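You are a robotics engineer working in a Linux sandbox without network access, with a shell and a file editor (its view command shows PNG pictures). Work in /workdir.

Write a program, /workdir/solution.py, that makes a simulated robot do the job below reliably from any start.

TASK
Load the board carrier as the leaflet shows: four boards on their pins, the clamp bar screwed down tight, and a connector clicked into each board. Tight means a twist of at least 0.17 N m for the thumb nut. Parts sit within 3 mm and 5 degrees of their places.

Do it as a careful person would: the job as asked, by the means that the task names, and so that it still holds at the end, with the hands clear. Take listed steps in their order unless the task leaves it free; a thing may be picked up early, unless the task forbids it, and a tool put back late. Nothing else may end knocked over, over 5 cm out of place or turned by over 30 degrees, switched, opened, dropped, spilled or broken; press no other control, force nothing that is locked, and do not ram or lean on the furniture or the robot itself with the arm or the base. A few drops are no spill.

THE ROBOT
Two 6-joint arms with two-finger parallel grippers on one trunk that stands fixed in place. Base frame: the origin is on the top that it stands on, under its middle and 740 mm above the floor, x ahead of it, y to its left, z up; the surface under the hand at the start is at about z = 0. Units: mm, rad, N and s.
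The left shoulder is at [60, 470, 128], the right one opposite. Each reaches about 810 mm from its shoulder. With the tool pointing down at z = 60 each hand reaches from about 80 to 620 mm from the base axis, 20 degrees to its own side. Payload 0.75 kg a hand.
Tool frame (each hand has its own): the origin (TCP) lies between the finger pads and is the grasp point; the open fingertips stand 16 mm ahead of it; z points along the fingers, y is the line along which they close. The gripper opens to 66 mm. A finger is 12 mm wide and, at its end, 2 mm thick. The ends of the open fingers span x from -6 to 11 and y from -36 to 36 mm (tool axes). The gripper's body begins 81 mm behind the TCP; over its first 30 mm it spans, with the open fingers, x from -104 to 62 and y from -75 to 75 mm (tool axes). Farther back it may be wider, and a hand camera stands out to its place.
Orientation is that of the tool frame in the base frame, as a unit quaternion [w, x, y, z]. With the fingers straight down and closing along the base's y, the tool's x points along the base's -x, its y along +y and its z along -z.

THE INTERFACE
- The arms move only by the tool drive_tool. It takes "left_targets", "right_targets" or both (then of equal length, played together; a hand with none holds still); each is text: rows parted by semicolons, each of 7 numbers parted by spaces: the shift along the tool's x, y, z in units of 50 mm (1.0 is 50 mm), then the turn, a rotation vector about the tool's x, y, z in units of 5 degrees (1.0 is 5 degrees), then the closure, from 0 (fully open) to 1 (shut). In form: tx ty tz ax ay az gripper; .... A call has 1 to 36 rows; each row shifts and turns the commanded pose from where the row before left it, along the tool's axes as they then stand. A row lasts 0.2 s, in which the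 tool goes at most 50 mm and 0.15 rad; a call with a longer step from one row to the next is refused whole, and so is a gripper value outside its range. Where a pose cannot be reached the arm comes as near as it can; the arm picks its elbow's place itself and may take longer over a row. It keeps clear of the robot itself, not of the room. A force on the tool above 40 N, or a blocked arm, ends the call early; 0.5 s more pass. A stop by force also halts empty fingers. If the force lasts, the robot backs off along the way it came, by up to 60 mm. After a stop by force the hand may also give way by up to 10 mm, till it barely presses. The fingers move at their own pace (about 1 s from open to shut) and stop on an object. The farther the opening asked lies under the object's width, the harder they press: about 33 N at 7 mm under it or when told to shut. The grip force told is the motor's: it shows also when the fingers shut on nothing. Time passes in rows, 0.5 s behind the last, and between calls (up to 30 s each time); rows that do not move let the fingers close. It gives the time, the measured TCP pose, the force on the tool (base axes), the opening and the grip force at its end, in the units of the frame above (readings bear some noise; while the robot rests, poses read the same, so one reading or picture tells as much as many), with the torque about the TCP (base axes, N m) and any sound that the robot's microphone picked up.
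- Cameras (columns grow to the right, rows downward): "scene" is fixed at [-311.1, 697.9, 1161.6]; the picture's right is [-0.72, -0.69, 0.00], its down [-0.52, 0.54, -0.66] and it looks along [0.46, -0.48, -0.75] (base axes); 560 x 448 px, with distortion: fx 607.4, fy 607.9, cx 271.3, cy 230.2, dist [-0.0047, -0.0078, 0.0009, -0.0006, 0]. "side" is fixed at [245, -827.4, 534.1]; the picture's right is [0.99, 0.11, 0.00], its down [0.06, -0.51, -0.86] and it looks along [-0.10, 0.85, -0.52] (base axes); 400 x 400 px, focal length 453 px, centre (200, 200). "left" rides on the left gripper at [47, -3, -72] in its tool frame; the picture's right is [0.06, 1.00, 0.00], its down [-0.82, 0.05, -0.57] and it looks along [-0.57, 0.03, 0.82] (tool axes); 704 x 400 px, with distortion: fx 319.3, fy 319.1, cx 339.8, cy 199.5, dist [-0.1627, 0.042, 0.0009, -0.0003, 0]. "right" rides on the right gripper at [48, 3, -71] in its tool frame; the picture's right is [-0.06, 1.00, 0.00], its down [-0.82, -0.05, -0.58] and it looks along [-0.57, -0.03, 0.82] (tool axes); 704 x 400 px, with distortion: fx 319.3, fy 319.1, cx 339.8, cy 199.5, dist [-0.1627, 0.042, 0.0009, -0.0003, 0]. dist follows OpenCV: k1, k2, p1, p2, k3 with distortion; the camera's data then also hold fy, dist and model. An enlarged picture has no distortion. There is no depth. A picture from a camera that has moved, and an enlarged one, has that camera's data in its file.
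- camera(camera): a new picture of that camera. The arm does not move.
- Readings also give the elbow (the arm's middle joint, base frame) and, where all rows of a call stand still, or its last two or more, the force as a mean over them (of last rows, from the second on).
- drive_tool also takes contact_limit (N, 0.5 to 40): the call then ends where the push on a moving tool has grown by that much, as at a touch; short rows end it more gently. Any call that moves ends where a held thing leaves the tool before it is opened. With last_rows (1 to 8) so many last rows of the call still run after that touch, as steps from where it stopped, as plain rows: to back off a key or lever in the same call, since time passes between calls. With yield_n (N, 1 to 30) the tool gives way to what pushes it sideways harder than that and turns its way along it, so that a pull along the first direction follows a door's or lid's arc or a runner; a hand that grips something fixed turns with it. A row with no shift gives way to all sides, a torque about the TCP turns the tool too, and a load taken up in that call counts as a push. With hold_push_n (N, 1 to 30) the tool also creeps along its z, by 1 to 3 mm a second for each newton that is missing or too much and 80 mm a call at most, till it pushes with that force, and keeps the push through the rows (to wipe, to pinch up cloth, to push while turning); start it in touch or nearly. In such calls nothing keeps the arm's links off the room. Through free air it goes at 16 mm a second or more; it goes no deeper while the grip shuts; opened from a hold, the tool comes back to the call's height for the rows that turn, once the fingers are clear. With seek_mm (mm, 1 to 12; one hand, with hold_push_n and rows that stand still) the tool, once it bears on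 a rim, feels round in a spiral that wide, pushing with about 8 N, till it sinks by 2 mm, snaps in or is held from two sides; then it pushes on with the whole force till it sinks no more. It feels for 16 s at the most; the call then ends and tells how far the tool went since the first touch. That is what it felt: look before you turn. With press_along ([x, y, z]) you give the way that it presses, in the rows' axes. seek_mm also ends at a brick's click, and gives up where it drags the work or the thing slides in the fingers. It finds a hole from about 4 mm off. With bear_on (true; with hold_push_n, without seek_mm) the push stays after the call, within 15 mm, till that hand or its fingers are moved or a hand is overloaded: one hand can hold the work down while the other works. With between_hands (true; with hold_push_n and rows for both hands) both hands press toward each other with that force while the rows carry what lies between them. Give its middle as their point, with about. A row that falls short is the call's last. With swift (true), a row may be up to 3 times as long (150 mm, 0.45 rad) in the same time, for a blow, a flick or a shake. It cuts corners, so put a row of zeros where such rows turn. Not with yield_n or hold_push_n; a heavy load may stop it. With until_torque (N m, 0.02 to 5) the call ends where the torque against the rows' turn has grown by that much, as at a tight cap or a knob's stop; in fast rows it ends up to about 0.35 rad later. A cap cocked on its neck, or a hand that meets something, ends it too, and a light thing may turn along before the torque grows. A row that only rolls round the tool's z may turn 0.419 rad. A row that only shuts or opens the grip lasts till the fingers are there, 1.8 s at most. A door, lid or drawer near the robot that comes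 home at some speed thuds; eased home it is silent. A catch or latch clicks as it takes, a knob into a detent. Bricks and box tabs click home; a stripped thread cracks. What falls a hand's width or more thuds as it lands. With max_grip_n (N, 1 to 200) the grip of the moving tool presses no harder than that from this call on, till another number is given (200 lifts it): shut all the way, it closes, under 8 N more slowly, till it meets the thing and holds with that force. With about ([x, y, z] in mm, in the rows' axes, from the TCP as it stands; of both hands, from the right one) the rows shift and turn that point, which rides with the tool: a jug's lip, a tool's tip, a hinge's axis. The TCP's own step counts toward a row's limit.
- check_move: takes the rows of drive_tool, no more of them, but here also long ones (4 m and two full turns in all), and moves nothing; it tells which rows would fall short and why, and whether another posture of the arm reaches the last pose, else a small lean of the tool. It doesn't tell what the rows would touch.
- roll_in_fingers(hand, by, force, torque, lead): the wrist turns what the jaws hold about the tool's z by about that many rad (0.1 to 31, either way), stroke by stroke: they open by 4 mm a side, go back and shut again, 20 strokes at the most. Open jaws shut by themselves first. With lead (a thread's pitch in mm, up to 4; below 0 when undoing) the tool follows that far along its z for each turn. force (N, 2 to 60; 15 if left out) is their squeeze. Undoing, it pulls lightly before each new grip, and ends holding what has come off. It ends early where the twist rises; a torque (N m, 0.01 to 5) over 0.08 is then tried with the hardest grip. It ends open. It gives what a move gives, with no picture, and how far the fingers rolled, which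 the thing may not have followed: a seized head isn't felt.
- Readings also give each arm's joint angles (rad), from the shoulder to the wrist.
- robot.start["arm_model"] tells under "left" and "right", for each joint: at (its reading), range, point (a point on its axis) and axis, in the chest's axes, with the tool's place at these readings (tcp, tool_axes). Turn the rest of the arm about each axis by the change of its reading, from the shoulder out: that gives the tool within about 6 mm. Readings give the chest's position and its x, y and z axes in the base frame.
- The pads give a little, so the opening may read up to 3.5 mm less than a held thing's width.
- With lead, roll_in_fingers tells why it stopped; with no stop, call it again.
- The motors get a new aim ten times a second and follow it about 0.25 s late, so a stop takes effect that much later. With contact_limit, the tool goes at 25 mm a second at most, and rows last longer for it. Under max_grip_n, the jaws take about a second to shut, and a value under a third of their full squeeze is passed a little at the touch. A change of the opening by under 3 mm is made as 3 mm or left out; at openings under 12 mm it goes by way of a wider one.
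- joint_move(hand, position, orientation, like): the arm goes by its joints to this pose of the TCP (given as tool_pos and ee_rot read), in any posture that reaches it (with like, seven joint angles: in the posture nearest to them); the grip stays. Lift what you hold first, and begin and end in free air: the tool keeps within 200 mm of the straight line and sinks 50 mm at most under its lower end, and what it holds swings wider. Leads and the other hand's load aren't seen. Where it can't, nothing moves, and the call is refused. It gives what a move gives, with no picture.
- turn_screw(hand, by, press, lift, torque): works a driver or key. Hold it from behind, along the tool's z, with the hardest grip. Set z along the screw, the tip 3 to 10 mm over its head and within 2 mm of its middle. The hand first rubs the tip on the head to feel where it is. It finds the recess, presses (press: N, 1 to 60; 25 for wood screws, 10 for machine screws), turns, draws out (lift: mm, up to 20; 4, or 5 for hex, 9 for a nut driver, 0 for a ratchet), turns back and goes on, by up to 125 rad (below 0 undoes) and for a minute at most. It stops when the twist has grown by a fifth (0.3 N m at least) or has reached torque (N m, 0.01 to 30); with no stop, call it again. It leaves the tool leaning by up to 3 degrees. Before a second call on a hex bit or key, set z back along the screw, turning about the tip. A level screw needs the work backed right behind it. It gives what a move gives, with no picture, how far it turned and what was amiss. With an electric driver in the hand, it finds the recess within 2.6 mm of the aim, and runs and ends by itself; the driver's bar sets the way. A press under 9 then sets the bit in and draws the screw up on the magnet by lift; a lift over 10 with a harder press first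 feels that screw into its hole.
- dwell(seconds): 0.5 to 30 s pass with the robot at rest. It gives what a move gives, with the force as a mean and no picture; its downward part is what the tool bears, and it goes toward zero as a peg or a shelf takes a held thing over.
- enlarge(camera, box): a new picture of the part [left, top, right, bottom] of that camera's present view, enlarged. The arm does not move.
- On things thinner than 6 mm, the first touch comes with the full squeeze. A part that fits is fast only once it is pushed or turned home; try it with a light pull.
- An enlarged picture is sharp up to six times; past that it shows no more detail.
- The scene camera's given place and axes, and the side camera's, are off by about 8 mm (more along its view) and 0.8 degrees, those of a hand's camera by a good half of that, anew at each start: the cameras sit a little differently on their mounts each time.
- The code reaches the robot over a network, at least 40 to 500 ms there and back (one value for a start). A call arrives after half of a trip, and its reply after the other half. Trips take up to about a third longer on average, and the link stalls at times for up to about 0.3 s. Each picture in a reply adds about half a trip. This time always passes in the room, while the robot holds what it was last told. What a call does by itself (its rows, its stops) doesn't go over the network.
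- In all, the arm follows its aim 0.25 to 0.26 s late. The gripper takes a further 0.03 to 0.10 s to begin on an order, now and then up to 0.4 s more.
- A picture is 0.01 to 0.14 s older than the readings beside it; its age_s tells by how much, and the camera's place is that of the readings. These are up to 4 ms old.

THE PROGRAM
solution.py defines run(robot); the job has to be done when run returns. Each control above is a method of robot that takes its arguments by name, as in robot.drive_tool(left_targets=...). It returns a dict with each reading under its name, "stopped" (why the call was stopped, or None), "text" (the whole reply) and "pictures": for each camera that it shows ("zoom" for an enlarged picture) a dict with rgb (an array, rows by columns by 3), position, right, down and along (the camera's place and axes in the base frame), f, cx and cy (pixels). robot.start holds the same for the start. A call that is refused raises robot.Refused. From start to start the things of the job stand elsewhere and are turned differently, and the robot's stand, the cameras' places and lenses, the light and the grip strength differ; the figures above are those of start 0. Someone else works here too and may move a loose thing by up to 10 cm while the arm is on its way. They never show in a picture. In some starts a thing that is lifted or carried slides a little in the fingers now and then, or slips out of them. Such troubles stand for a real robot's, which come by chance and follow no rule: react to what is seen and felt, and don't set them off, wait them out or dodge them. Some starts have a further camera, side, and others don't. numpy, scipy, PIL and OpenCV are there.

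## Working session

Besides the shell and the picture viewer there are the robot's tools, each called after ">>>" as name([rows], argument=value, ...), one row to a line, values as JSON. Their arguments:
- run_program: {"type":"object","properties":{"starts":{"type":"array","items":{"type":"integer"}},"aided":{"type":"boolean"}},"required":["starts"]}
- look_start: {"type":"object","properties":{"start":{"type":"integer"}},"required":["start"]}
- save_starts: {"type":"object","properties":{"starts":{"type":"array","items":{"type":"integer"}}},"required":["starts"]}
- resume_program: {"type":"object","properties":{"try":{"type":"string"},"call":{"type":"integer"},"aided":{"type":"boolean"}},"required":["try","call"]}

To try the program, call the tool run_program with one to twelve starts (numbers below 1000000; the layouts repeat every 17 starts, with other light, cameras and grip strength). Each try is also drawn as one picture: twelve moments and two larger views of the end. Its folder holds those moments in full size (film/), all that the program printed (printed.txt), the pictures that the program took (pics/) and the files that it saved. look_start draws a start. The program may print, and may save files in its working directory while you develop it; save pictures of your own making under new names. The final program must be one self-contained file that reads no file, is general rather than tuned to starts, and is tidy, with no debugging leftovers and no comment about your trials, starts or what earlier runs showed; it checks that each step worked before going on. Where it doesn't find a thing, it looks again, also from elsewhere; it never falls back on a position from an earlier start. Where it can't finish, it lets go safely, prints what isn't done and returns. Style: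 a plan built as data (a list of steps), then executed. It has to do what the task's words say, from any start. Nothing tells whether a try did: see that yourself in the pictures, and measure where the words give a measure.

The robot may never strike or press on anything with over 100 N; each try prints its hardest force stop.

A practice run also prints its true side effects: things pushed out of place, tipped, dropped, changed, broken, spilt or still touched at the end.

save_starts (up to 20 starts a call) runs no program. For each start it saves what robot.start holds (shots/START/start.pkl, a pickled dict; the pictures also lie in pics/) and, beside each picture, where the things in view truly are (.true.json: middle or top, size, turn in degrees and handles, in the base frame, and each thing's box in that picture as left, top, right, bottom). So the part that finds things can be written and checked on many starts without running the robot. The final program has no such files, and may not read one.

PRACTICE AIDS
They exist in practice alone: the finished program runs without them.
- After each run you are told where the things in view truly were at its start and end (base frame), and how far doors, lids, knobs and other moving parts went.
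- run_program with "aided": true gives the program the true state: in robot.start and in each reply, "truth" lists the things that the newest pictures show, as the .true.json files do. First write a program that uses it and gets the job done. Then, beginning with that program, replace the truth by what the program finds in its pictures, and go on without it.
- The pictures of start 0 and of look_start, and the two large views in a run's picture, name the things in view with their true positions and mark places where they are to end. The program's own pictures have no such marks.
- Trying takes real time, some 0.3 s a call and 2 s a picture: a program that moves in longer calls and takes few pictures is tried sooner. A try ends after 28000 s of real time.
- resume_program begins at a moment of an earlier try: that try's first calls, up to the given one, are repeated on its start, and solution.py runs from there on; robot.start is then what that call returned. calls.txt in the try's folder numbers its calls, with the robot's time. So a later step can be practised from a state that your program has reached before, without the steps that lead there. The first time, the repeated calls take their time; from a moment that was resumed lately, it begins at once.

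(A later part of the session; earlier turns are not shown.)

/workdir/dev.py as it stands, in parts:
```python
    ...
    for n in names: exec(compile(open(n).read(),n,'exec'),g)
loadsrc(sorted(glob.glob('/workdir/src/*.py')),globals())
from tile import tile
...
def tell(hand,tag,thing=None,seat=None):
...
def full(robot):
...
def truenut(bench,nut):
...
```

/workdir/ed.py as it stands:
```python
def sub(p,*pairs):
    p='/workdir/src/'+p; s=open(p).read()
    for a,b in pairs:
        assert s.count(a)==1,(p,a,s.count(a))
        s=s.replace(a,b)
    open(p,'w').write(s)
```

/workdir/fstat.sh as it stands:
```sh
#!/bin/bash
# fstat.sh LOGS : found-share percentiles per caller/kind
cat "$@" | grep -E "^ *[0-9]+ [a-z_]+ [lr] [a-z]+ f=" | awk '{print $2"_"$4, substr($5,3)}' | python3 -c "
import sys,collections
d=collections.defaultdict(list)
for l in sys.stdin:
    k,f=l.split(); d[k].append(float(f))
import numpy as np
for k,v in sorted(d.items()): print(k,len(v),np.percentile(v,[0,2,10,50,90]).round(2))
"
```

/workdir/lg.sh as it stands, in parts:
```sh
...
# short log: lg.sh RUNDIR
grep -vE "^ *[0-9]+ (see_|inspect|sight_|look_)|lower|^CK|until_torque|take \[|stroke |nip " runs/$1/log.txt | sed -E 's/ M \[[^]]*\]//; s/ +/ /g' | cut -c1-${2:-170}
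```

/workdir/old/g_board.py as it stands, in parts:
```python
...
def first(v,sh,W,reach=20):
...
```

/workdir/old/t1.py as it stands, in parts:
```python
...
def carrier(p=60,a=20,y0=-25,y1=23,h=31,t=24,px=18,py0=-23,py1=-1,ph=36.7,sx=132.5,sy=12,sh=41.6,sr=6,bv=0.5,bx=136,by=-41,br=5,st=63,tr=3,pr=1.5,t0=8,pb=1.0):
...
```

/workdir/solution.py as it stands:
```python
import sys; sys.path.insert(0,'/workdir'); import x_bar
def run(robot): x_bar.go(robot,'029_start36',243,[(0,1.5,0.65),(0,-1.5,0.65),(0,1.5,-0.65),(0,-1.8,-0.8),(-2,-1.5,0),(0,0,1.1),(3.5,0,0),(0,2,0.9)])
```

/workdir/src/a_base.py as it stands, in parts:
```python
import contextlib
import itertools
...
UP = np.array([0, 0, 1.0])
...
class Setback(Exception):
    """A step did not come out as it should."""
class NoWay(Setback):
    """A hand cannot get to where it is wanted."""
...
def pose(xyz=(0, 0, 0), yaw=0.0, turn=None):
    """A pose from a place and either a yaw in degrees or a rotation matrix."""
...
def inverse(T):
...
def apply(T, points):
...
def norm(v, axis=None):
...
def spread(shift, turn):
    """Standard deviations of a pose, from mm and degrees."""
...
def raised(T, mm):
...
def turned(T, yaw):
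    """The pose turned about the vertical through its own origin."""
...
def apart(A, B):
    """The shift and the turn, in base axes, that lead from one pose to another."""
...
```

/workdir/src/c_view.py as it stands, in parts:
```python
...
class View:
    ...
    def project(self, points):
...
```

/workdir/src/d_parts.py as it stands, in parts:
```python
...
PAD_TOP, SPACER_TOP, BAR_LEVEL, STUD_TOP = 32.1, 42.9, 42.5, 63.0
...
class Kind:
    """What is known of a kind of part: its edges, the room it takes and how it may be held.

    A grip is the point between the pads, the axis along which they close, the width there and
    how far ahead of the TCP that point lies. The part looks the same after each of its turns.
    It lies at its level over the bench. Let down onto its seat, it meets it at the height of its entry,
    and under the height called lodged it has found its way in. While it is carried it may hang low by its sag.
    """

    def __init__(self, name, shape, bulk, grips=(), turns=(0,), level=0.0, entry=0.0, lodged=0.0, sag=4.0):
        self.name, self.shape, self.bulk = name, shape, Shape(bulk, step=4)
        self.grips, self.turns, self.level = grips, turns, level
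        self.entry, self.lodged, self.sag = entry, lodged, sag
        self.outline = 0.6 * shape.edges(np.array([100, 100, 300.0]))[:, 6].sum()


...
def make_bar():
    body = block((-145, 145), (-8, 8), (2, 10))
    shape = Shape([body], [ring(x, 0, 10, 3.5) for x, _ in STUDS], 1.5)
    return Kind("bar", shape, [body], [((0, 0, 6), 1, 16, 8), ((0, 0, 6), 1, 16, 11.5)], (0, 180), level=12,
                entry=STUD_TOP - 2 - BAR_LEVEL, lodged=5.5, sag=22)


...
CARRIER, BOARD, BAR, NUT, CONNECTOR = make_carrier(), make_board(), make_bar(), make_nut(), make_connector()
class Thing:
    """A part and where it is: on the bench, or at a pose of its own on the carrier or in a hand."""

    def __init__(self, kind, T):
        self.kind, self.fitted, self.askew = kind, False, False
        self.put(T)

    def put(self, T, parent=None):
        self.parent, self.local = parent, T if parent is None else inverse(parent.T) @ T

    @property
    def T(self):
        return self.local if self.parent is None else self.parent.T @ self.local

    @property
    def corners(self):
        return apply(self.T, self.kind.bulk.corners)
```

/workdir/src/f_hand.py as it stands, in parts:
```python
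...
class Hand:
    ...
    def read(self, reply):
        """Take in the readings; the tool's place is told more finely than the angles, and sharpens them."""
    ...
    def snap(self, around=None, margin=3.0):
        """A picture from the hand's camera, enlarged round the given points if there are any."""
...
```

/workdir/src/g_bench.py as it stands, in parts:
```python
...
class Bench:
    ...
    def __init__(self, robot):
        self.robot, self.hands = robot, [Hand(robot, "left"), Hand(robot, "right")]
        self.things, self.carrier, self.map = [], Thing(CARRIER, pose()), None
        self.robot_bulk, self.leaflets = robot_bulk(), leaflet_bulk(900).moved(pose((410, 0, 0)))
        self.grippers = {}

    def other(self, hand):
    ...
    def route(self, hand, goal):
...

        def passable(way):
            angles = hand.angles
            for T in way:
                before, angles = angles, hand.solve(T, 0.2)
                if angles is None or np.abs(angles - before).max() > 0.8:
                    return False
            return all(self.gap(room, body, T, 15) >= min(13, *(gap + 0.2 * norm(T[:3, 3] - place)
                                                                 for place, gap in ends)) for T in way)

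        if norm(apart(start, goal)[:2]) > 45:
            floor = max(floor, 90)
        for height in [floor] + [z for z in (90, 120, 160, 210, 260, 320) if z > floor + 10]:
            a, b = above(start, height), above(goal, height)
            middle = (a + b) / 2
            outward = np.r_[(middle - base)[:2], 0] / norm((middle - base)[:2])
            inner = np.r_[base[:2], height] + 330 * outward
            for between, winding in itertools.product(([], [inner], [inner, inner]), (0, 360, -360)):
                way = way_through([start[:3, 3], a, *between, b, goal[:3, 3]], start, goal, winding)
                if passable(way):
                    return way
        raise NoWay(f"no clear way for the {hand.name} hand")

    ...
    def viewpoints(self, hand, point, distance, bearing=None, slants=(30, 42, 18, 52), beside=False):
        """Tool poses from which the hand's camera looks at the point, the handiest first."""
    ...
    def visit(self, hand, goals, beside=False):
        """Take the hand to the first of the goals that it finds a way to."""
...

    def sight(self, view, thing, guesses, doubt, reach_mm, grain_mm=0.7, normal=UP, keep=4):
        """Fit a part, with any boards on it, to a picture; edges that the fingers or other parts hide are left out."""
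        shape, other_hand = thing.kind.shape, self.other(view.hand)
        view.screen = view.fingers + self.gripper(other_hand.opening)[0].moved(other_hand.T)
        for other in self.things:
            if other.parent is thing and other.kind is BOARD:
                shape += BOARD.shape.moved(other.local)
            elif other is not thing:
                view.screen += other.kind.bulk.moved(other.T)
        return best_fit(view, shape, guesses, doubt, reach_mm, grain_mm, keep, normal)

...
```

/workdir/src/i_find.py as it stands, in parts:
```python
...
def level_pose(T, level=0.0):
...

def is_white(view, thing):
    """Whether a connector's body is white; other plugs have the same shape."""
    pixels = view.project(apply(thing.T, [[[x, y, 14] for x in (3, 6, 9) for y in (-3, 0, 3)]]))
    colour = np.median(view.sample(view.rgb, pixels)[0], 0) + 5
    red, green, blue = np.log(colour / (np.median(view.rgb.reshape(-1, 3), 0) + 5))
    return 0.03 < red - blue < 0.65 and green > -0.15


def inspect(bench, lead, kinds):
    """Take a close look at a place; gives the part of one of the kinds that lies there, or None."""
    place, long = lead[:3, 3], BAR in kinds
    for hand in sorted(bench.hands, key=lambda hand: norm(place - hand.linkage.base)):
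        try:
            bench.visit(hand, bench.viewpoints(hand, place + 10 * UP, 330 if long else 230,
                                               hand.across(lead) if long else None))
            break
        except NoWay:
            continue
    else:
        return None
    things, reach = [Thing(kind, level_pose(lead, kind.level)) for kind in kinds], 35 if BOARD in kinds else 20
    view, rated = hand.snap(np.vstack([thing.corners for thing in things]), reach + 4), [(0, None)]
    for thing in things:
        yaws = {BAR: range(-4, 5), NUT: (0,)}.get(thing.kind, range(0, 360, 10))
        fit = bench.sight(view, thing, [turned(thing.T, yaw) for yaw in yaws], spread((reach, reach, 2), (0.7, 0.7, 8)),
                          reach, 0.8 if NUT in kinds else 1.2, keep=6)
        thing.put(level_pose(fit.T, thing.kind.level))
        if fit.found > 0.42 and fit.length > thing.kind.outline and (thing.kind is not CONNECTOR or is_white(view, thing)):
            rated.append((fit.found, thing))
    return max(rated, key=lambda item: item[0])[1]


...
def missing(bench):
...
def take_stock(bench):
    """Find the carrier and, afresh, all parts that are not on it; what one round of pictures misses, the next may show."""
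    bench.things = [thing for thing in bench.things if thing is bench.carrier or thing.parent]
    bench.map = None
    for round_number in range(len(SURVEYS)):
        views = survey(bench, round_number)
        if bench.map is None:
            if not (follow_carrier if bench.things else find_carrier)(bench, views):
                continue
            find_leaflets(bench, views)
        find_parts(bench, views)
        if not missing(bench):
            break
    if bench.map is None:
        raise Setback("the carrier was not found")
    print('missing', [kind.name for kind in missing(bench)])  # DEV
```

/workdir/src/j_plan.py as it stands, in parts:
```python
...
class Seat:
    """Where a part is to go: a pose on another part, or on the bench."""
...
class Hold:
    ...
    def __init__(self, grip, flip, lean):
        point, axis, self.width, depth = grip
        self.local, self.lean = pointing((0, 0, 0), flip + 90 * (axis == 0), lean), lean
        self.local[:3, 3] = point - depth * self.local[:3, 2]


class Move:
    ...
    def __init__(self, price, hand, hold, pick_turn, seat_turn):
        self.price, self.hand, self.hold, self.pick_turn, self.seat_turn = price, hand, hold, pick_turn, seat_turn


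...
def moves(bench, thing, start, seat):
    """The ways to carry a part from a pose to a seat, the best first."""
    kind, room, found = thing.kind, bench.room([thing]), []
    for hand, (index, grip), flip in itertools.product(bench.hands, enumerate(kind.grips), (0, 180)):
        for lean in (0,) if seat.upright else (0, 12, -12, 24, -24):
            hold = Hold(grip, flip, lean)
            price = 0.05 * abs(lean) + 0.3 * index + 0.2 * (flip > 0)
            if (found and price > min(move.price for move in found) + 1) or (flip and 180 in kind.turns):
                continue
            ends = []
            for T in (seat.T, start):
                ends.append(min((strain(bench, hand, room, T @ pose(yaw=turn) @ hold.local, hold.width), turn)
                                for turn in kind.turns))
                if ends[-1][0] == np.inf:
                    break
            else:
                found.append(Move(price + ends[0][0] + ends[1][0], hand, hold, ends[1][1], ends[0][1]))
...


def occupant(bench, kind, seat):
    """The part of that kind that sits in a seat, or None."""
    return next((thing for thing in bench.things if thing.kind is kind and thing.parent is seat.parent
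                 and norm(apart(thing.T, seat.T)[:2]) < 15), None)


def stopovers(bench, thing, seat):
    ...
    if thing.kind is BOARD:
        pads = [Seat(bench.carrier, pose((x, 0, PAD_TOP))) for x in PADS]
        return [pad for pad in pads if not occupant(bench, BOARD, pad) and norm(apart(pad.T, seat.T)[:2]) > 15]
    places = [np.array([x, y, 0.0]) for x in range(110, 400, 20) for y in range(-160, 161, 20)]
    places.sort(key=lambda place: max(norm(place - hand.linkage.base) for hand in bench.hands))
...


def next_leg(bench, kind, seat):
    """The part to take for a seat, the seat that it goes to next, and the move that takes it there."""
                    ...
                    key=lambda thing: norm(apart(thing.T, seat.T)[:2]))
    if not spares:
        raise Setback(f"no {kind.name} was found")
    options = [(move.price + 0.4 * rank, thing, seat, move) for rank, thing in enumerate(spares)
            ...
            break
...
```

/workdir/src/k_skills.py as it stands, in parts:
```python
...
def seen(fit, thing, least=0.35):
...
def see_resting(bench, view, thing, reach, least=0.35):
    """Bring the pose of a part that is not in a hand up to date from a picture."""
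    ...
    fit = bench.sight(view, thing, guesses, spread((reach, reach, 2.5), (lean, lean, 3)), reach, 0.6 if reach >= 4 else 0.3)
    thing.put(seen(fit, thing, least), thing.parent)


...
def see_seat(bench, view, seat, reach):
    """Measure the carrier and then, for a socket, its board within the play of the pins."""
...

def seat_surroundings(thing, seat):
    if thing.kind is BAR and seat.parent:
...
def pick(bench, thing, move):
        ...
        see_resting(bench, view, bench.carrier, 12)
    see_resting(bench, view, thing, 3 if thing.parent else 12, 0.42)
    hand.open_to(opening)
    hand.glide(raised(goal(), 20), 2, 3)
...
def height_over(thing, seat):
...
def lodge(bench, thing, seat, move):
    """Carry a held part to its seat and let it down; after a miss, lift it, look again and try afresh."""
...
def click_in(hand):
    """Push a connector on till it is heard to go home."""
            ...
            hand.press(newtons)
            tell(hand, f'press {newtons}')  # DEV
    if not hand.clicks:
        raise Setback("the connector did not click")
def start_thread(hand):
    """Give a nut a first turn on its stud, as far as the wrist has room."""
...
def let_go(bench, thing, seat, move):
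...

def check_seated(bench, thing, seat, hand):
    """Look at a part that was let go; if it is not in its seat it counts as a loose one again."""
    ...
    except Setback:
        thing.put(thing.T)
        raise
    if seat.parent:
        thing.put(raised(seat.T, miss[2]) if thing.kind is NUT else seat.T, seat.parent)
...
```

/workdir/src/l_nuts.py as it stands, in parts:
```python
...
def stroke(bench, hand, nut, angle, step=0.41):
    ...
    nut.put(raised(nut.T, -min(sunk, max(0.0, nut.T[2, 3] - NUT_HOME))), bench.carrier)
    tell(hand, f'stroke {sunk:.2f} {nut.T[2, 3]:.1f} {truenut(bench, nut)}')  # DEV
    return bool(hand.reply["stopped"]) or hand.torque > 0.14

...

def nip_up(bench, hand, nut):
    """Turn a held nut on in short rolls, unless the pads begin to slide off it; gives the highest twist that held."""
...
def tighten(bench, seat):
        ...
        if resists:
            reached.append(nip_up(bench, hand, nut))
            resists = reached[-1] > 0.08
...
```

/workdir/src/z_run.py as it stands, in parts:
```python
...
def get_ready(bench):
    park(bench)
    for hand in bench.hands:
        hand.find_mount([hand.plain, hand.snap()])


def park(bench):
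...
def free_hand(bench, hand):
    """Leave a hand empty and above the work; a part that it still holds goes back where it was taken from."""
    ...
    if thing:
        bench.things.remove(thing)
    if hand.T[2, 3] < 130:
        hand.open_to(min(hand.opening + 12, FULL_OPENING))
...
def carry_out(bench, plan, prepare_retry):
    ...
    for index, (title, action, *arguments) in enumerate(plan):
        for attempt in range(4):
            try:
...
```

```bash
cd /workdir && python3 - <<'E'
from ed import sub
sub('g_bench.py',
('''        def passable(way):
''','''        def passable(way, clearance):
'''),
('''            return all(self.gap(room, body, T, 15) >= min(13, *(gap + 0.2 * norm(T[:3, 3] - place)
                                                                 for place, gap in ends)) for T in way)
''','''            return all(self.gap(room, body, T, 15) >= min(clearance, *(gap + 0.2 * norm((T[:3, 3] - place)[:2])
                                                                        for place, gap in ends)) for T in way)
'''),
('''        for height in [floor] + [z for z in (90, 120, 160, 210, 260, 320) if z > floor + 10]:
''','''        heights = [floor] + [z for z in (90, 120, 160, 210, 260, 320) if z > floor + 10]
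        for clearance, height in itertools.product((13, 6), heights):
'''),
('if passable(way):','if passable(way, clearance):'),
('''    def sight(self, view''','''    def look_at(self, T, long, swing=0):
        """Bring the nearer hand's camera to bear on a pose, for a long part from its side; gives that hand."""
        place = T[:3, 3] + 10 * UP
        for hand in sorted(self.hands, key=lambda hand: norm(place - hand.linkage.base)):
            bearing = hand.across(T) if long else hand.bearing(place)
            with contextlib.suppress(NoWay):
                self.visit(hand, self.viewpoints(hand, place, 330 if long else 230, bearing + swing))
                return hand
        raise NoWay("neither hand finds a place to look from")

    def sight(self, view'''),
('if other.parent is thing and other.kind is BOARD:','if other.parent is thing and other.kind is BOARD and not other.askew:'),
('''        self.grippers = {}
''','''        self.grippers, self.mishaps = {}, collections.Counter()
'''),
)
sub('a_base.py',('import contextlib','import collections\nimport contextlib'))
sub('d_parts.py',
('''and under the height called lodged it has found its way in. While it is carried it may hang low by its sag.
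''','''and under the height called lodged it has found its way in. While it is carried it may hang low by its sag.
    It counts as found where a picture shows the share of its edges called likeness.
'''),
('''level=0.0, entry=0.0, lodged=0.0, sag=4.0):''','''level=0.0, entry=0.0, lodged=0.0, sag=4.0,
                 likeness=0.42):'''),
('self.entry, self.lodged, self.sag = entry, lodged, sag','self.entry, self.lodged, self.sag, self.likeness = entry, lodged, sag, likeness'),
('lodged=5.5, sag=22)','lodged=5.5, sag=22, likeness=0.72)'),
('''    """A part and where it is: on the bench, or at a pose of its own on the carrier or in a hand."""
''','''    """A part and where it is: on the bench, or at a pose of its own on the carrier or in a hand.

    It is fitted once it is in its final seat, and askew after it has slipped or was left lying badly.
    """
'''),
)
sub('i_find.py',
('''    place, long = lead[:3, 3], BAR in kinds
    for hand in sorted(bench.hands, key=lambda hand: norm(place - hand.linkage.base)):
        try:
            bench.visit(hand, bench.viewpoints(hand, place + 10 * UP, 330 if long else 230,
                                               hand.across(lead) if long else None))
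            break
        except NoWay:
            continue
    else:
        return None
''','''    try:
        hand = bench.look_at(level_pose(lead), BAR in kinds)
    except NoWay:
        return None
'''),
('''        if fit.found > 0.42 and fit.length > thing.kind.outline and (thing.kind is not CONNECTOR or is_white(view, thing)):
''','''        if is_found(view, thing, fit):
'''),
('''def inspect(bench''','''def is_found(view, thing, fit):
    return (fit.found > thing.kind.likeness and fit.length > thing.kind.outline
            and (thing.kind is not CONNECTOR or is_white(view, fit.T)))


def inspect(bench'''),
('def is_white(view, thing):','def is_white(view, T):'),
('pixels = view.project(apply(thing.T, [[[x, y, 14]','pixels = view.project(apply(T, [[[x, y, 14]'),
('if thing is bench.carrier or thing.parent]','if thing is bench.carrier or thing.parent or thing.askew]'),
)
sub('j_plan.py',
('''        self.price, self.hand, self.hold, self.pick_turn, self.seat_turn = price, hand, hold, pick_turn, seat_turn
''','''        self.price, self.hand, self.hold, self.pick_turn, self.seat_turn = price, hand, hold, pick_turn, seat_turn
'''),
('''        self.local[:3, 3] = point - depth * self.local[:3, 2]
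''','''        self.local[:3, 3] = point - depth * self.local[:3, 2]
        self.key = grip, flip, lean
'''),
('''    """The ways to carry a part from a pose to a seat, the best first."""''','''    """The ways to carry a part from a pose to a seat, the best first; a hold that has failed counts as worse."""'''),
('+ 0.2 * (flip > 0)\n','+ 0.2 * (flip > 0) + 0.25 * bench.mishaps[hand, hold.key] ** 2\n'),
('''    return next((thing for thing in bench.things if thing.kind is kind and thing.parent is seat.parent
                 and norm(''','''    return next((thing for thing in bench.things if thing.kind is kind and thing.parent is seat.parent
                 and not thing.askew and norm('''),
('''        return [pad for pad in pads if not occupant(bench, BOARD, pad) and norm(apart(pad.T, seat.T)[:2]) > 15]
''','''        taken = [seat] + [other for other in bench.things if other.kind is BOARD and (other is not thing or not thing.askew)]
        return [pad for pad in pads if all(norm(apart(pad.T, other.T)[:2]) > 45 for other in taken)]
'''),
('''    if not spares:
''','''    spares = [thing for thing in spares if thing.askew] or spares
    if not spares:
'''),
)
sub('k_skills.py',
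('''    thing.put(seen(fit, thing, least), thing.parent)
''','''    if abs(apart(T, fit.T)[2]) > 8:
        raise Setback(f"the {thing.kind.name} is not seen at the height where it should be")
    thing.put(seen(fit, thing, least), thing.parent)
'''),
('''def seat_surroundings(''','''def find_again(bench, thing):
    """Look for a part near and under where it was last, at any lean; if it is not there, it is struck off."""
    last, top = thing.T, min(thing.T[2, 3], STUD_TOP)
    yaws = {BAR: range(-6, 7, 2), NUT: (0,)}.get(thing.kind, range(-20, 21, 10))
    guesses = [level_pose(turned(last, yaw), level) for yaw in yaws for level in np.arange(top + 5, -3, -6)]
    on_carrier = np.all(np.abs(apply(inverse(bench.carrier.T), last[:3, 3])[:2]) < (160, 65))
    for swing in (0, 45, -45):
        hand = bench.look_at(level_pose(last, top / 2), thing.kind is BAR, swing)
        view = hand.snap(np.vstack([apply(T, thing.kind.bulk.corners) for T in guesses]), 30)
        if on_carrier:
            with contextlib.suppress(Setback):
                see_resting(bench, view, bench.carrier, 12)
        fit = bench.sight(view, thing, guesses, spread((25, 25, 6), (5, 5, 8)), 25, 1.0, keep=10)
        if is_found(view, thing, fit) and all(norm(apart(other.T, fit.T)[:2]) > 12 for other in bench.things
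                                              if other.kind is thing.kind and other is not thing):
            thing.put(fit.T, bench.carrier if on_carrier else None)
            return True
    bench.things.remove(thing)
    return False


def seat_surroundings('''),
('''    see_resting(bench, view, thing, 3 if thing.parent else 12, 0.42)
''','''    see_resting(bench, view, thing, 3 if thing.parent and not thing.askew else 12, 0.42)
'''),
)
s=open('src/k_skills.py').read()
a=s.index('def check_seated'); 
s=s[:a]+'''def sits_in(bench, view, thing, seat, reach):
    """Whether a picture shows a part in its seat; along the bar it cannot judge finely, nor does it need to."""
    try:
        see_seat(bench, view, seat, reach)
        see_resting(bench, view, thing, 4 if seat.parent else 8)
    except Setback:
        return False
    along, across, height = apply(inverse(seat.T), thing.T[:3, 3])
    tell(view.hand, 'seated', thing, seat)  # DEV
    return not seat.parent or (abs(along) < (8 if thing.kind is BAR else 1.5) and abs(across) < 1.5
                               and height < thing.kind.lodged)


def check_seated(bench, thing, seat, hand):
    """Look at a part that was let go, in doubt also from elsewhere; if it is not in its seat it counts as askew."""
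    left = thing.local
    for swing in (None, 0, 50):
        hand = hand if swing is None else bench.look_at(seat.T, thing.kind is BAR, swing)
        if sits_in(bench, hand.snap(seat_surroundings(thing, seat), 4), thing, seat, 4 if swing is None else 12):
            if seat.parent:
                thing.put(raised(seat.T, height_over(thing, seat) * (thing.kind is NUT)), seat.parent)
            return
        thing.local = left
    thing.askew = True
    raise Setback(f"the {thing.kind.name} does not sit in its place")


def carry(bench, thing, stop, move, final):
    """Take a part to a seat, see it in and let it go."""
    hand, target = move.hand, Seat(stop.parent, stop.local @ pose(yaw=move.seat_turn))
    pick(bench, thing, move)
    hand.clicks = 0
    lodge(bench, thing, target, move)
    if final and thing.kind is CONNECTOR:
        click_in(hand)
    if final and thing.kind is NUT:
        start_thread(hand)
    let_go(bench, thing, target, move)
    check_seated(bench, thing, target, hand)


def install(bench, kind, seat):
    """Bring a part of that kind into its seat, by way of the other hand if need be."""
    for _ in range(4):
        if occupant(bench, kind, seat):
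            occupant(bench, kind, seat).fitted = True
            return
        thing, stop, move = next_leg(bench, kind, seat)
        print('==', kind.name, move.hand.name, move.hold.width, move.hold.lean, round(move.price, 1), stop is seat, bench.robot.n)  # DEV
        try:
            carry(bench, thing, stop, move, stop is seat)
        except Setback:
            bench.mishaps[move.hand, move.hold.key] += 1
            thing.askew |= thing.parent is bench.carrier
            raise
    raise Setback(f"the {kind.name} did not get to its place")
'''
open('src/k_skills.py','w').write(s)
sub('z_run.py',
('''        bench.things.remove(thing)
''','''        thing.put(thing.T)
        thing.askew = True
'''),
('''    for hand in bench.hands:
        free_hand(bench, hand)
    take_stock(bench)
''','''    """Free the hands, then look for what has slipped; if that does not explain the setback, look at everything."""
    for hand in bench.hands:
        free_hand(bench, hand)
    found = [find_again(bench, thing) for thing in list(bench.things) if thing.askew]
    if not found or missing(bench):
        take_stock(bench)
'''),
('for attempt in range(4):','for attempt in range(6):'),
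)
sub('l_nuts.py',('def nip_up(bench, hand, nut):','def nip_up(hand):'),(" {truenut(bench, nut)}')  # DEV\n    return max(map","')  # DEV\n    return max(map"),('nip_up(bench, hand, nut))','nip_up(hand))'))
E
sed -i 's/b,plan=unck(R(),.029_start37.,640)/&; b.mishaps=collections.Counter()/; s/b,th=unck(R(),.030_start40.,175)/&; b.mishaps=collections.Counter()/' t7.py; python3 t7.py | grep -E "ok|no clear"
```

```text
ok 30 0.042032480239868164
ok 13 0.00933980941772461
```

```bash
cd /workdir && python3 - <<'E'
from ed import sub
sub('k_skills.py',('thing.askew |= thing.parent is bench.carrier','thing.askew |= kind is BOARD and thing.parent is bench.carrier'),
('''    last, top = thing.T, min(thing.T[2, 3], STUD_TOP)
''','''    last, top = thing.T, thing.T[2, 3]
'''))
sub('z_run.py',('''        thing.put(thing.T)
''','''        thing.put(level_pose(thing.T, min(thing.T[2, 3], STUD_TOP)))
'''))
E
cat > build.py <<'E'
import glob,re,sys
text=''.join(open(f).read() for f in sorted(glob.glob('/workdir/src/*.py')))
text=''.join(l for l in text.splitlines(True) if '# DEV' not in l)
text=re.sub(r'\n{4,}','\n\n\n',text)
open(sys.argv[1] if len(sys.argv)>1 else '/workdir/solution.py','w').write(text)
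E
python3 build.py /tmp/s.py && python3 -m pyflakes /tmp/s.py; wc /tmp/s.py
cat > drv_full.py <<'E'
import sys; sys.path.insert(0,'/workdir'); import dev
def run(robot): dev.full(robot)
E
cp drv_full.py solution.py
```

```text
 1938 11494 91598 /tmp/s.py
python3.13: No module named pyflakes
```

>>> run_program(starts=[39,40,41,42,43,44], aided=true)

```text
start 39: the program ran to its end; ended at 1346 s after 732 calls; force stops 0; side effects: none; picture: runs/035_start39/film.png
truly, at the start (base frame, mm): board carrier middle [180.0, 32.0, 31.0], turned 107.0 degrees; sensor board middle [329.0, 344.0, 17.0], turned -94.0 degrees; sensor board middle [321.0, 270.0, 17.0], turned -99.0 degrees; sensor board middle [412.0, 336.0, 17.0], turned -97.0 degrees; sensor board middle [405.0, 262.0, 17.0], turned -93.0 degrees; clamp bar middle [435.0, 60.0, 17.0], turned -89.0 degrees; sensor connector middle [215.0, -240.0, 19.0], turned -57.0 degrees; sensor connector middle [368.0, -171.0, 19.0], turned 73.0 degrees; sensor connector middle [331.0, 90.0, 19.0], turned -177.0 degrees; sensor connector middle [323.0, -196.0, 19.0], turned 116.0 degrees; thumb nut middle [302.0, -297.0, 7.0], turned -32.0 degrees; thumb nut middle [473.0, -344.0, 7.0], turned 115.0 degrees; bar rest middle [435.0, 60.0, 6.0], turned -89.0 degrees; board rest middle [367.0, 303.0, 6.0], turned -96.0 degrees; carrier leaflet middle [595.0, 25.0, 133.0], turned -96.0 degrees; red scrap tray middle [315.0, 510.0, 15.0], turned -90.0 degrees
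truly, at the end (base frame, mm): board carrier middle [180.0, 32.0, 31.0], turned 106.0 degrees; sensor board middle [172.0, 61.0, 37.0], turned 106.0 degrees; sensor board middle [205.0, -54.0, 37.0], turned 106.0 degrees; sensor board middle [155.0, 118.0, 37.0], turned 106.0 degrees; sensor board middle [189.0, 3.0, 37.0], turned 106.0 degrees; clamp bar middle [168.0, 28.0, 47.0], turned -74.0 degrees; sensor connector middle [170.0, 122.0, 53.0], turned 105.0 degrees; sensor connector middle [187.0, 66.0, 53.0], turned 106.0 degrees; sensor connector middle [203.0, 7.0, 53.0], turned 106.0 degrees; sensor connector middle [220.0, -50.0, 53.0], turned 106.0 degrees; thumb nut middle [205.0, -98.0, 59.0], turned 54.0 degrees; thumb nut middle [132.0, 156.0, 59.0], turned 1.0 degrees; red scrap tray middle [315.0, 510.0, 15.0], turned -90.0 degrees; board rest middle [367.0, 303.0, 6.0], turned -96.0 degrees; bar rest middle [435.0, 60.0, 6.0], turned -89.0 degrees

start 40: the program ran to its end; ended at 1975 s after 1009 calls; force stops 0; side effects: none; picture: runs/035_start40/film.png
truly, at the start (base frame, mm): board carrier middle [188.0, -33.0, 31.0], turned 107.0 degrees; sensor board middle [290.0, 287.0, 17.0], turned -94.0 degrees; sensor board middle [283.0, 213.0, 17.0], turned -99.0 degrees; sensor board middle [374.0, 279.0, 17.0], turned -97.0 degrees; sensor board middle [367.0, 205.0, 17.0], turned -93.0 degrees; clamp bar middle [348.0, -94.0, 17.0], turned -75.0 degrees; sensor connector middle [342.0, -289.0, 19.0], turned 103.0 degrees; sensor connector middle [234.0, -268.0, 19.0], turned 61.0 degrees; sensor connector middle [283.0, -310.0, 19.0], turned 36.0 degrees; sensor connector middle [217.0, -391.0, 19.0], turned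 77.0 degrees; thumb nut middle [432.0, -207.0, 7.0], turned -180.0 degrees; thumb nut middle [442.0, -281.0, 7.0], turned -135.0 degrees; bar rest middle [348.0, -94.0, 6.0], turned -75.0 degrees; board rest middle [328.0, 246.0, 6.0], turned -96.0 degrees; carrier leaflet middle [621.0, -46.0, 133.0], turned -90.0 degrees
truly, at the end (base frame, mm): board carrier middle [188.0, -33.0, 31.0], turned 107.0 degrees; sensor board middle [179.0, -4.0, 37.0], turned 107.0 degrees; sensor board middle [214.0, -119.0, 37.0], turned 107.0 degrees; sensor board middle [161.0, 54.0, 37.0], turned 107.0 degrees; sensor board middle [196.0, -61.0, 37.0], turned 107.0 degrees; clamp bar middle [176.0, -37.0, 47.0], turned -73.0 degrees; sensor connector middle [211.0, -57.0, 53.0], turned 107.0 degrees; sensor connector middle [176.0, 58.0, 53.0], turned 107.0 degrees; sensor connector middle [229.0, -115.0, 53.0], turned 107.0 degrees; sensor connector middle [193.0, 0.0, 53.0], turned 107.0 degrees; thumb nut middle [214.0, -163.0, 59.0], turned -81.0 degrees; thumb nut middle [138.0, 90.0, 59.0], turned -108.0 degrees; red scrap tray middle [315.0, 460.0, 15.0], turned -90.0 degrees; board rest middle [328.0, 246.0, 6.0], turned -96.0 degrees; scorched sensor plug middle [414.0, 630.0, 19.0], turned -84.0 degrees; bar rest middle [348.0, -94.0, 6.0], turned -75.0 degrees

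start 41: the program ran to its end; ended at 2989 s after 1362 calls; force stops 0; side effects: none; picture: runs/035_start41/film.png
truly, at the start (base frame, mm): board carrier middle [217.0, 47.0, 31.0], turned -126.0 degrees; sensor board middle [199.0, 351.0, 17.0], turned -93.0 degrees; sensor board middle [193.0, 277.0, 17.0], turned -98.0 degrees; sensor board middle [283.0, 344.0, 17.0], turned -96.0 degrees; sensor board middle [276.0, 270.0, 17.0], turned -92.0 degrees; clamp bar middle [414.0, 93.0, 17.0], turned -87.0 degrees; sensor connector middle [563.0, -189.0, 19.0], turned -159.0 degrees; sensor connector middle [372.0, -218.0, 19.0], turned 9.0 degrees; sensor connector middle [381.0, -109.0, 19.0], turned 41.0 degrees; sensor connector middle [317.0, -210.0, 19.0], turned 100.0 degrees; thumb nut middle [328.0, -362.0, 7.0], turned -53.0 degrees; thumb nut middle [406.0, -279.0, 7.0], turned 17.0 degrees; bar rest middle [414.0, 93.0, 6.0], turned -87.0 degrees; carrier leaflet middle [566.0, 96.0, 133.0], turned -88.0 degrees; board rest middle [238.0, 310.0, 6.0], turned -95.0 degrees; red scrap tray middle [315.0, 510.0, 15.0], turned -90.0 degrees
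truly, at the end (base frame, mm): board carrier middle [216.0, 49.0, 31.0], turned -125.0 degrees; sensor board middle [268.0, 123.0, 37.0], turned -125.0 degrees; sensor board middle [165.0, -25.0, 37.0], turned -125.0 degrees; sensor board middle [234.0, 73.0, 37.0], turned -125.0 degrees; sensor board middle [199.0, 25.0, 37.0], turned -125.0 degrees; clamp bar middle [227.0, 42.0, 47.0], turned 55.0 degrees; sensor connector middle [221.0, 82.0, 53.0], turned -125.0 degrees; sensor connector middle [187.0, 33.0, 53.0], turned -125.0 degrees; sensor connector middle [381.0, -109.0, 19.0], turned 41.0 degrees; sensor connector middle [152.0, -16.0, 53.0], turned -125.0 degrees; thumb nut middle [150.0, -66.0, 59.0], turned -136.0 degrees; thumb nut middle [302.0, 150.0, 59.0], turned 176.0 degrees; red scrap tray middle [315.0, 510.0, 15.0], turned -90.0 degrees; board rest middle [238.0, 310.0, 6.0], turned -95.0 degrees; scorched sensor plug middle [414.0, 680.0, 19.0], turned -84.0 degrees; bar rest middle [414.0, 93.0, 6.0], turned -87.0 degrees

start 42: the program ran to its end; ended at 1094 s after 537 calls; force stops 0; side effects: none; picture: runs/035_start42/film.png
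truly, at the start (base frame, mm): board carrier middle [145.0, -199.0, 31.0], turned 105.0 degrees; sensor board middle [245.0, 218.0, 17.0], turned -76.0 degrees; sensor board middle [261.0, 145.0, 17.0], turned -81.0 degrees; sensor board middle [327.0, 235.0, 17.0], turned -79.0 degrees; sensor board middle [343.0, 163.0, 17.0], turned -75.0 degrees; clamp bar middle [332.0, -223.0, 17.0], turned -110.0 degrees; sensor connector middle [474.0, -215.0, 19.0], turned -115.0 degrees; sensor connector middle [378.0, -418.0, 19.0], turned -161.0 degrees; sensor connector middle [503.0, -447.0, 19.0], turned 147.0 degrees; sensor connector middle [428.0, -409.0, 19.0], turned -121.0 degrees; thumb nut middle [464.0, -122.0, 7.0], turned 163.0 degrees; thumb nut middle [381.0, -509.0, 7.0], turned 31.0 degrees; scorched sensor plug middle [414.0, 530.0, 19.0], turned -84.0 degrees; red scrap tray middle [315.0, 360.0, 15.0], turned -90.0 degrees; sensor unit leaflet middle [603.0, 560.0, 133.0], turned -90.0 degrees; board rest middle [294.0, 190.0, 6.0], turned -78.0 degrees
truly, at the end (base frame, mm): board carrier middle [144.0, -200.0, 31.0], turned 105.0 degrees; sensor board middle [121.0, -113.0, 37.0], turned 105.0 degrees; sensor board middle [167.0, -287.0, 37.0], turned 105.0 degrees; sensor board middle [152.0, -229.0, 37.0], turned 105.0 degrees; sensor board middle [137.0, -171.0, 37.0], turned 105.0 degrees; clamp bar middle [132.0, -204.0, 47.0], turned -75.0 degrees; sensor connector middle [474.0, -215.0, 19.0], turned -115.0 degrees; sensor connector middle [378.0, -418.0, 19.0], turned -161.0 degrees; sensor connector middle [503.0, -447.0, 19.0], turned 147.0 degrees; sensor connector middle [428.0, -409.0, 19.0], turned -121.0 degrees; thumb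 nut middle [464.0, -122.0, 7.0], turned 163.0 degrees; thumb nut middle [166.0, -331.0, 65.0], turned 67.0 degrees; red scrap tray middle [315.0, 360.0, 15.0], turned -90.0 degrees; scorched sensor plug middle [414.0, 530.0, 19.0], turned -84.0 degrees; bar rest middle [332.0, -224.0, 6.0], turned -110.0 degrees; board rest middle [294.0, 190.0, 6.0], turned -78.0 degrees

start 43: the program ran to its end; ended at 1380 s after 783 calls; force stops 0; side effects: none; picture: runs/035_start43/film.png
truly, at the start (base frame, mm): board carrier middle [180.0, -194.0, 31.0], turned 156.0 degrees; sensor board middle [214.0, 69.0, 17.0], turned -93.0 degrees; sensor board middle [207.0, -5.0, 17.0], turned -98.0 degrees; sensor board middle [297.0, 61.0, 17.0], turned -96.0 degrees; sensor board middle [291.0, -13.0, 17.0], turned -92.0 degrees; clamp bar middle [427.0, -117.0, 17.0], turned -106.0 degrees; sensor connector middle [407.0, -357.0, 19.0], turned -17.0 degrees; sensor connector middle [217.0, -390.0, 19.0], turned -129.0 degrees; sensor connector middle [289.0, -389.0, 19.0], turned -33.0 degrees; sensor connector middle [378.0, -449.0, 19.0], turned -98.0 degrees; thumb nut middle [516.0, -484.0, 7.0], turned -138.0 degrees; thumb nut middle [336.0, -581.0, 7.0], turned 92.0 degrees; scorched sensor plug middle [414.0, 430.0, 19.0], turned -84.0 degrees; sensor unit leaflet middle [604.0, 460.0, 133.0], turned -90.0 degrees; red scrap tray middle [315.0, 260.0, 15.0], turned -90.0 degrees; carrier leaflet middle [605.0, -234.0, 133.0], turned -90.0 degrees
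truly, at the end (base frame, mm): board carrier middle [179.0, -196.0, 31.0], turned 156.0 degrees; sensor board middle [97.0, -160.0, 37.0], turned 156.0 degrees; sensor board middle [206.0, -208.0, 37.0], turned 156.0 degrees; sensor board middle [152.0, -184.0, 37.0], turned 156.0 degrees; sensor board middle [261.0, -233.0, 37.0], turned 156.0 degrees; clamp bar middle [173.0, -208.0, 47.0], turned -24.0 degrees; sensor connector middle [103.0, -146.0, 53.0], turned 156.0 degrees; sensor connector middle [212.0, -194.0, 53.0], turned 156.0 degrees; sensor connector middle [267.0, -219.0, 53.0], turned 155.0 degrees; sensor connector middle [158.0, -170.0, 53.0], turned 156.0 degrees; thumb nut middle [54.0, -153.0, 59.0], turned -94.0 degrees; thumb nut middle [294.0, -261.0, 59.0], turned -122.0 degrees; scorched sensor plug middle [414.0, 430.0, 19.0], turned -84.0 degrees; red scrap tray middle [315.0, 260.0, 15.0], turned -90.0 degrees; sensor unit leaflet middle [604.0, 460.0, 133.0], turned -90.0 degrees; carrier leaflet middle [605.0, -234.0, 133.0], turned -90.0 degrees

start 44: the program ran to its end; ended at 1279 s after 786 calls; force stops 0; side effects: none; picture: runs/035_start44/film.png
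truly, at the start (base frame, mm): board carrier middle [281.0, -25.0, 31.0], turned -90.0 degrees; sensor board middle [260.0, 307.0, 17.0], turned -73.0 degrees; sensor board middle [279.0, 235.0, 17.0], turned -78.0 degrees; sensor board middle [342.0, 328.0, 17.0], turned -76.0 degrees; sensor board middle [361.0, 257.0, 17.0], turned -72.0 degrees; clamp bar middle [414.0, -37.0, 17.0], turned -85.0 degrees; sensor connector middle [99.0, -246.0, 19.0], turned -57.0 degrees; sensor connector middle [213.0, -271.0, 19.0], turned -85.0 degrees; sensor connector middle [452.0, -277.0, 19.0], turned 127.0 degrees; sensor connector middle [345.0, -236.0, 19.0], turned -53.0 degrees; thumb nut middle [173.0, -99.0, 7.0], turned -60.0 degrees; thumb nut middle [149.0, -166.0, 7.0], turned 158.0 degrees; bar rest middle [414.0, -37.0, 6.0], turned -85.0 degrees; board rest middle [311.0, 282.0, 6.0], turned -75.0 degrees; carrier leaflet middle [571.0, 8.0, 133.0], turned -88.0 degrees; red scrap tray middle [315.0, 460.0, 15.0], turned -90.0 degrees
truly, at the end (base frame, mm): board carrier middle [279.0, -24.0, 31.0], turned -89.0 degrees; sensor board middle [279.0, 6.0, 37.0], turned -89.0 degrees; sensor board middle [280.0, -114.0, 37.0], turned -89.0 degrees; sensor board middle [279.0, 66.0, 37.0], turned -89.0 degrees; sensor board middle [280.0, -54.0, 37.0], turned -90.0 degrees; clamp bar middle [292.0, -23.0, 47.0], turned 91.0 degrees; sensor connector middle [264.0, 6.0, 53.0], turned -90.0 degrees; sensor connector middle [264.0, -54.0, 53.0], turned -90.0 degrees; sensor connector middle [263.0, 66.0, 53.0], turned -89.0 degrees; sensor connector middle [265.0, -114.0, 53.0], turned -89.0 degrees; thumb nut middle [290.0, 108.0, 59.0], turned 117.0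 degrees; thumb nut middle [292.0, -156.0, 59.0], turned -128.0 degrees; red scrap tray middle [315.0, 460.0, 15.0], turned -90.0 degrees; board rest middle [310.0, 282.0, 6.0], turned -75.0 degrees; scorched sensor plug middle [414.0, 630.0, 19.0], turned -84.0 degrees; sensor unit leaflet middle [603.0, 660.0, 133.0], turned -90.0 degrees
```

```bash
cd /workdir; for s in 39 40 41 42 43 44; do echo "#### $s"; grep -E "^setback|NOT DONE|WALL|TRACE|^missing|nut at" runs/035_start$s/log.txt | sed -E 's/ F \[.*//' | cut -c1-150; done
```

```text
#### 39
missing []
setback at 'thumb nut 1 on its stud': the nut is not seen where it should be
   TRACE seen:7 < see_resting:20 < pick:134 < carry:282 < install:302 < carry_out:69
missing []
      nut at 52.0 t 733.1 [206.4 -97.6 105.9]
      nut at 53.2 t 923.4 [129.32 159.55 111.36]
      nut at 51.9 twist [0.  0.3] t 984.3 [130.98 162.06 106.08]
      nut at 51.2 twist [0.   0.18 0.28] t 1039.0 [203.32 -99.64 108.06]
WALL 1546.1761932373047
#### 40
missing ['connector']
      nut at 53.3 t 688.5 [ 208.22 -164.57  106.74]
      nut at 50.0 t 816.4 [132.23  97.13 107.42]
      nut at 50.0 twist [0.   0.21 0.31] t 879.4 [133.76  96.48 105.54]
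      nut at 53.0 twist [0.   0.14 0.25] t 936.8 [ 205.13 -166.28  105.4 ]
setback at 'connector clicked into board 4': no connector was found
   TRACE next_leg:101 < install:299 < plug_in:17 < carry_out:69
missing ['connector']
setback at 'connector clicked into board 4': no connector was found
   TRACE next_leg:101 < install:299 < plug_in:17 < carry_out:69
missing ['connector']
setback at 'connector clicked into board 4': no connector was found
   TRACE next_leg:101 < install:299 < plug_in:17 < carry_out:69
missing []
WALL 2143.3588445186615
#### 41
missing ['connector']
setback at 'thumb nut 1 on its stud': the left hand was stopped: stopped in row 6 (left hand): the held thing left the tool; the commanded pose is now
   TRACE play:77 < travel:120 < lodge:205 < carry:284 < install:302 < carry_out:69
missing ['connector']
      nut at 53.4 t 1094.7 [303.45 148.87 109.63]
      nut at 53.3 t 1225.6 [151.42 -67.4  113.33]
      nut at 51.7 twist [0.   0.32] t 1281.6 [147.24 -68.67 106.19]
      nut at 52.5 twist [0.   0.24 0.17 0.29] t 1356.3 [302.89 150.38 109.32]
setback at 'connector clicked into board 1': no connector was found
   TRACE next_leg:101 < install:299 < plug_in:17 < carry_out:69
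missing ['connector']
setback at 'connector clicked into board 1': no connector was found
   TRACE next_leg:101 < install:299 < plug_in:17 < carry_out:69
missing ['connector']
setback at 'connector clicked into board 1': no connector was found
   TRACE next_leg:101 < install:299 < plug_in:17 < carry_out:69
missing ['connector']
setback at 'connector clicked into board 1': no connector was found
   TRACE next_leg:101 < install:299 < plug_in:17 < carry_out:69
missing ['connector']
setback at 'connector clicked into board 1': no connector was found
   TRACE next_leg:101 < install:299 < plug_in:17 < carry_out:69
missing ['connector']
setback at 'connector clicked into board 1': no connector was found
   TRACE next_leg:101 < install:299 < plug_in:17 < carry_out:69
NOT DONE: connector clicked into board 1; hands clear
WALL 3014.9221498966217
#### 42
missing []
setback at 'thumb nut 1 run down': neither hand has room to turn the nut
   TRACE reach_nut:37 < run_down:88 < carry_out:69
missing []
setback at 'thumb nut 1 run down': neither hand has room to turn the nut
   TRACE reach_nut:37 < run_down:88 < carry_out:69
missing []
setback at 'thumb nut 1 run down': neither hand has room to turn the nut
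   TRACE reach_nut:37 < run_down:88 < carry_out:69
missing []
setback at 'thumb nut 1 run down': neither hand has room to turn the nut
   TRACE reach_nut:37 < run_down:88 < carry_out:69
missing []
setback at 'thumb nut 1 run down': neither hand has room to turn the nut
   TRACE reach_nut:37 < run_down:88 < carry_out:69
missing []
setback at 'thumb nut 1 run down': neither hand has room to turn the nut
   TRACE reach_nut:37 < run_down:88 < carry_out:69
NOT DONE: thumb nut 1 run down; thumb nut 2 on its stud; thumb nut 2 run down; thumb nut 2 tight; thumb nut 1 tight; connector clicked into board 1; c
WALL 1157.6881721019745
#### 43
missing ['board']
setback at 'board 4 on its pins': the board does not sit in its place
   TRACE check_seated:276 < carry:290 < install:302 < carry_out:69
missing []
      nut at 52.0 t 838.1 [ 291.8  -262.14  109.84]
      nut at 51.0 t 1069.9 [  53.83 -156.26  110.16]
      nut at 50.7 twist [0.   0.27] t 1122.5 [  54.76 -151.62  106.84]
      nut at 50.5 twist [0.   0.26] t 1168.4 [ 291.42 -265.15  107.48]
WALL 1571.0921688079834
#### 44
missing []
setback at 'clamp bar on the studs': the bar does not sit in its place
   TRACE check_seated:276 < carry:290 < install:302 < carry_out:69
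      nut at 54.5 t 721.0 [290.85 113.68 112.21]
      nut at 51.6 t 860.9 [ 292.25 -155.99  108.25]
      nut at 50.9 twist [0.   0.19 0.25] t 911.8 [ 290.67 -155.89  109.82]
      nut at 53.3 twist [0.   0.13 0.2  0.25] t 999.9 [289.86 114.77 106.26]
WALL 1536.4188158512115
```

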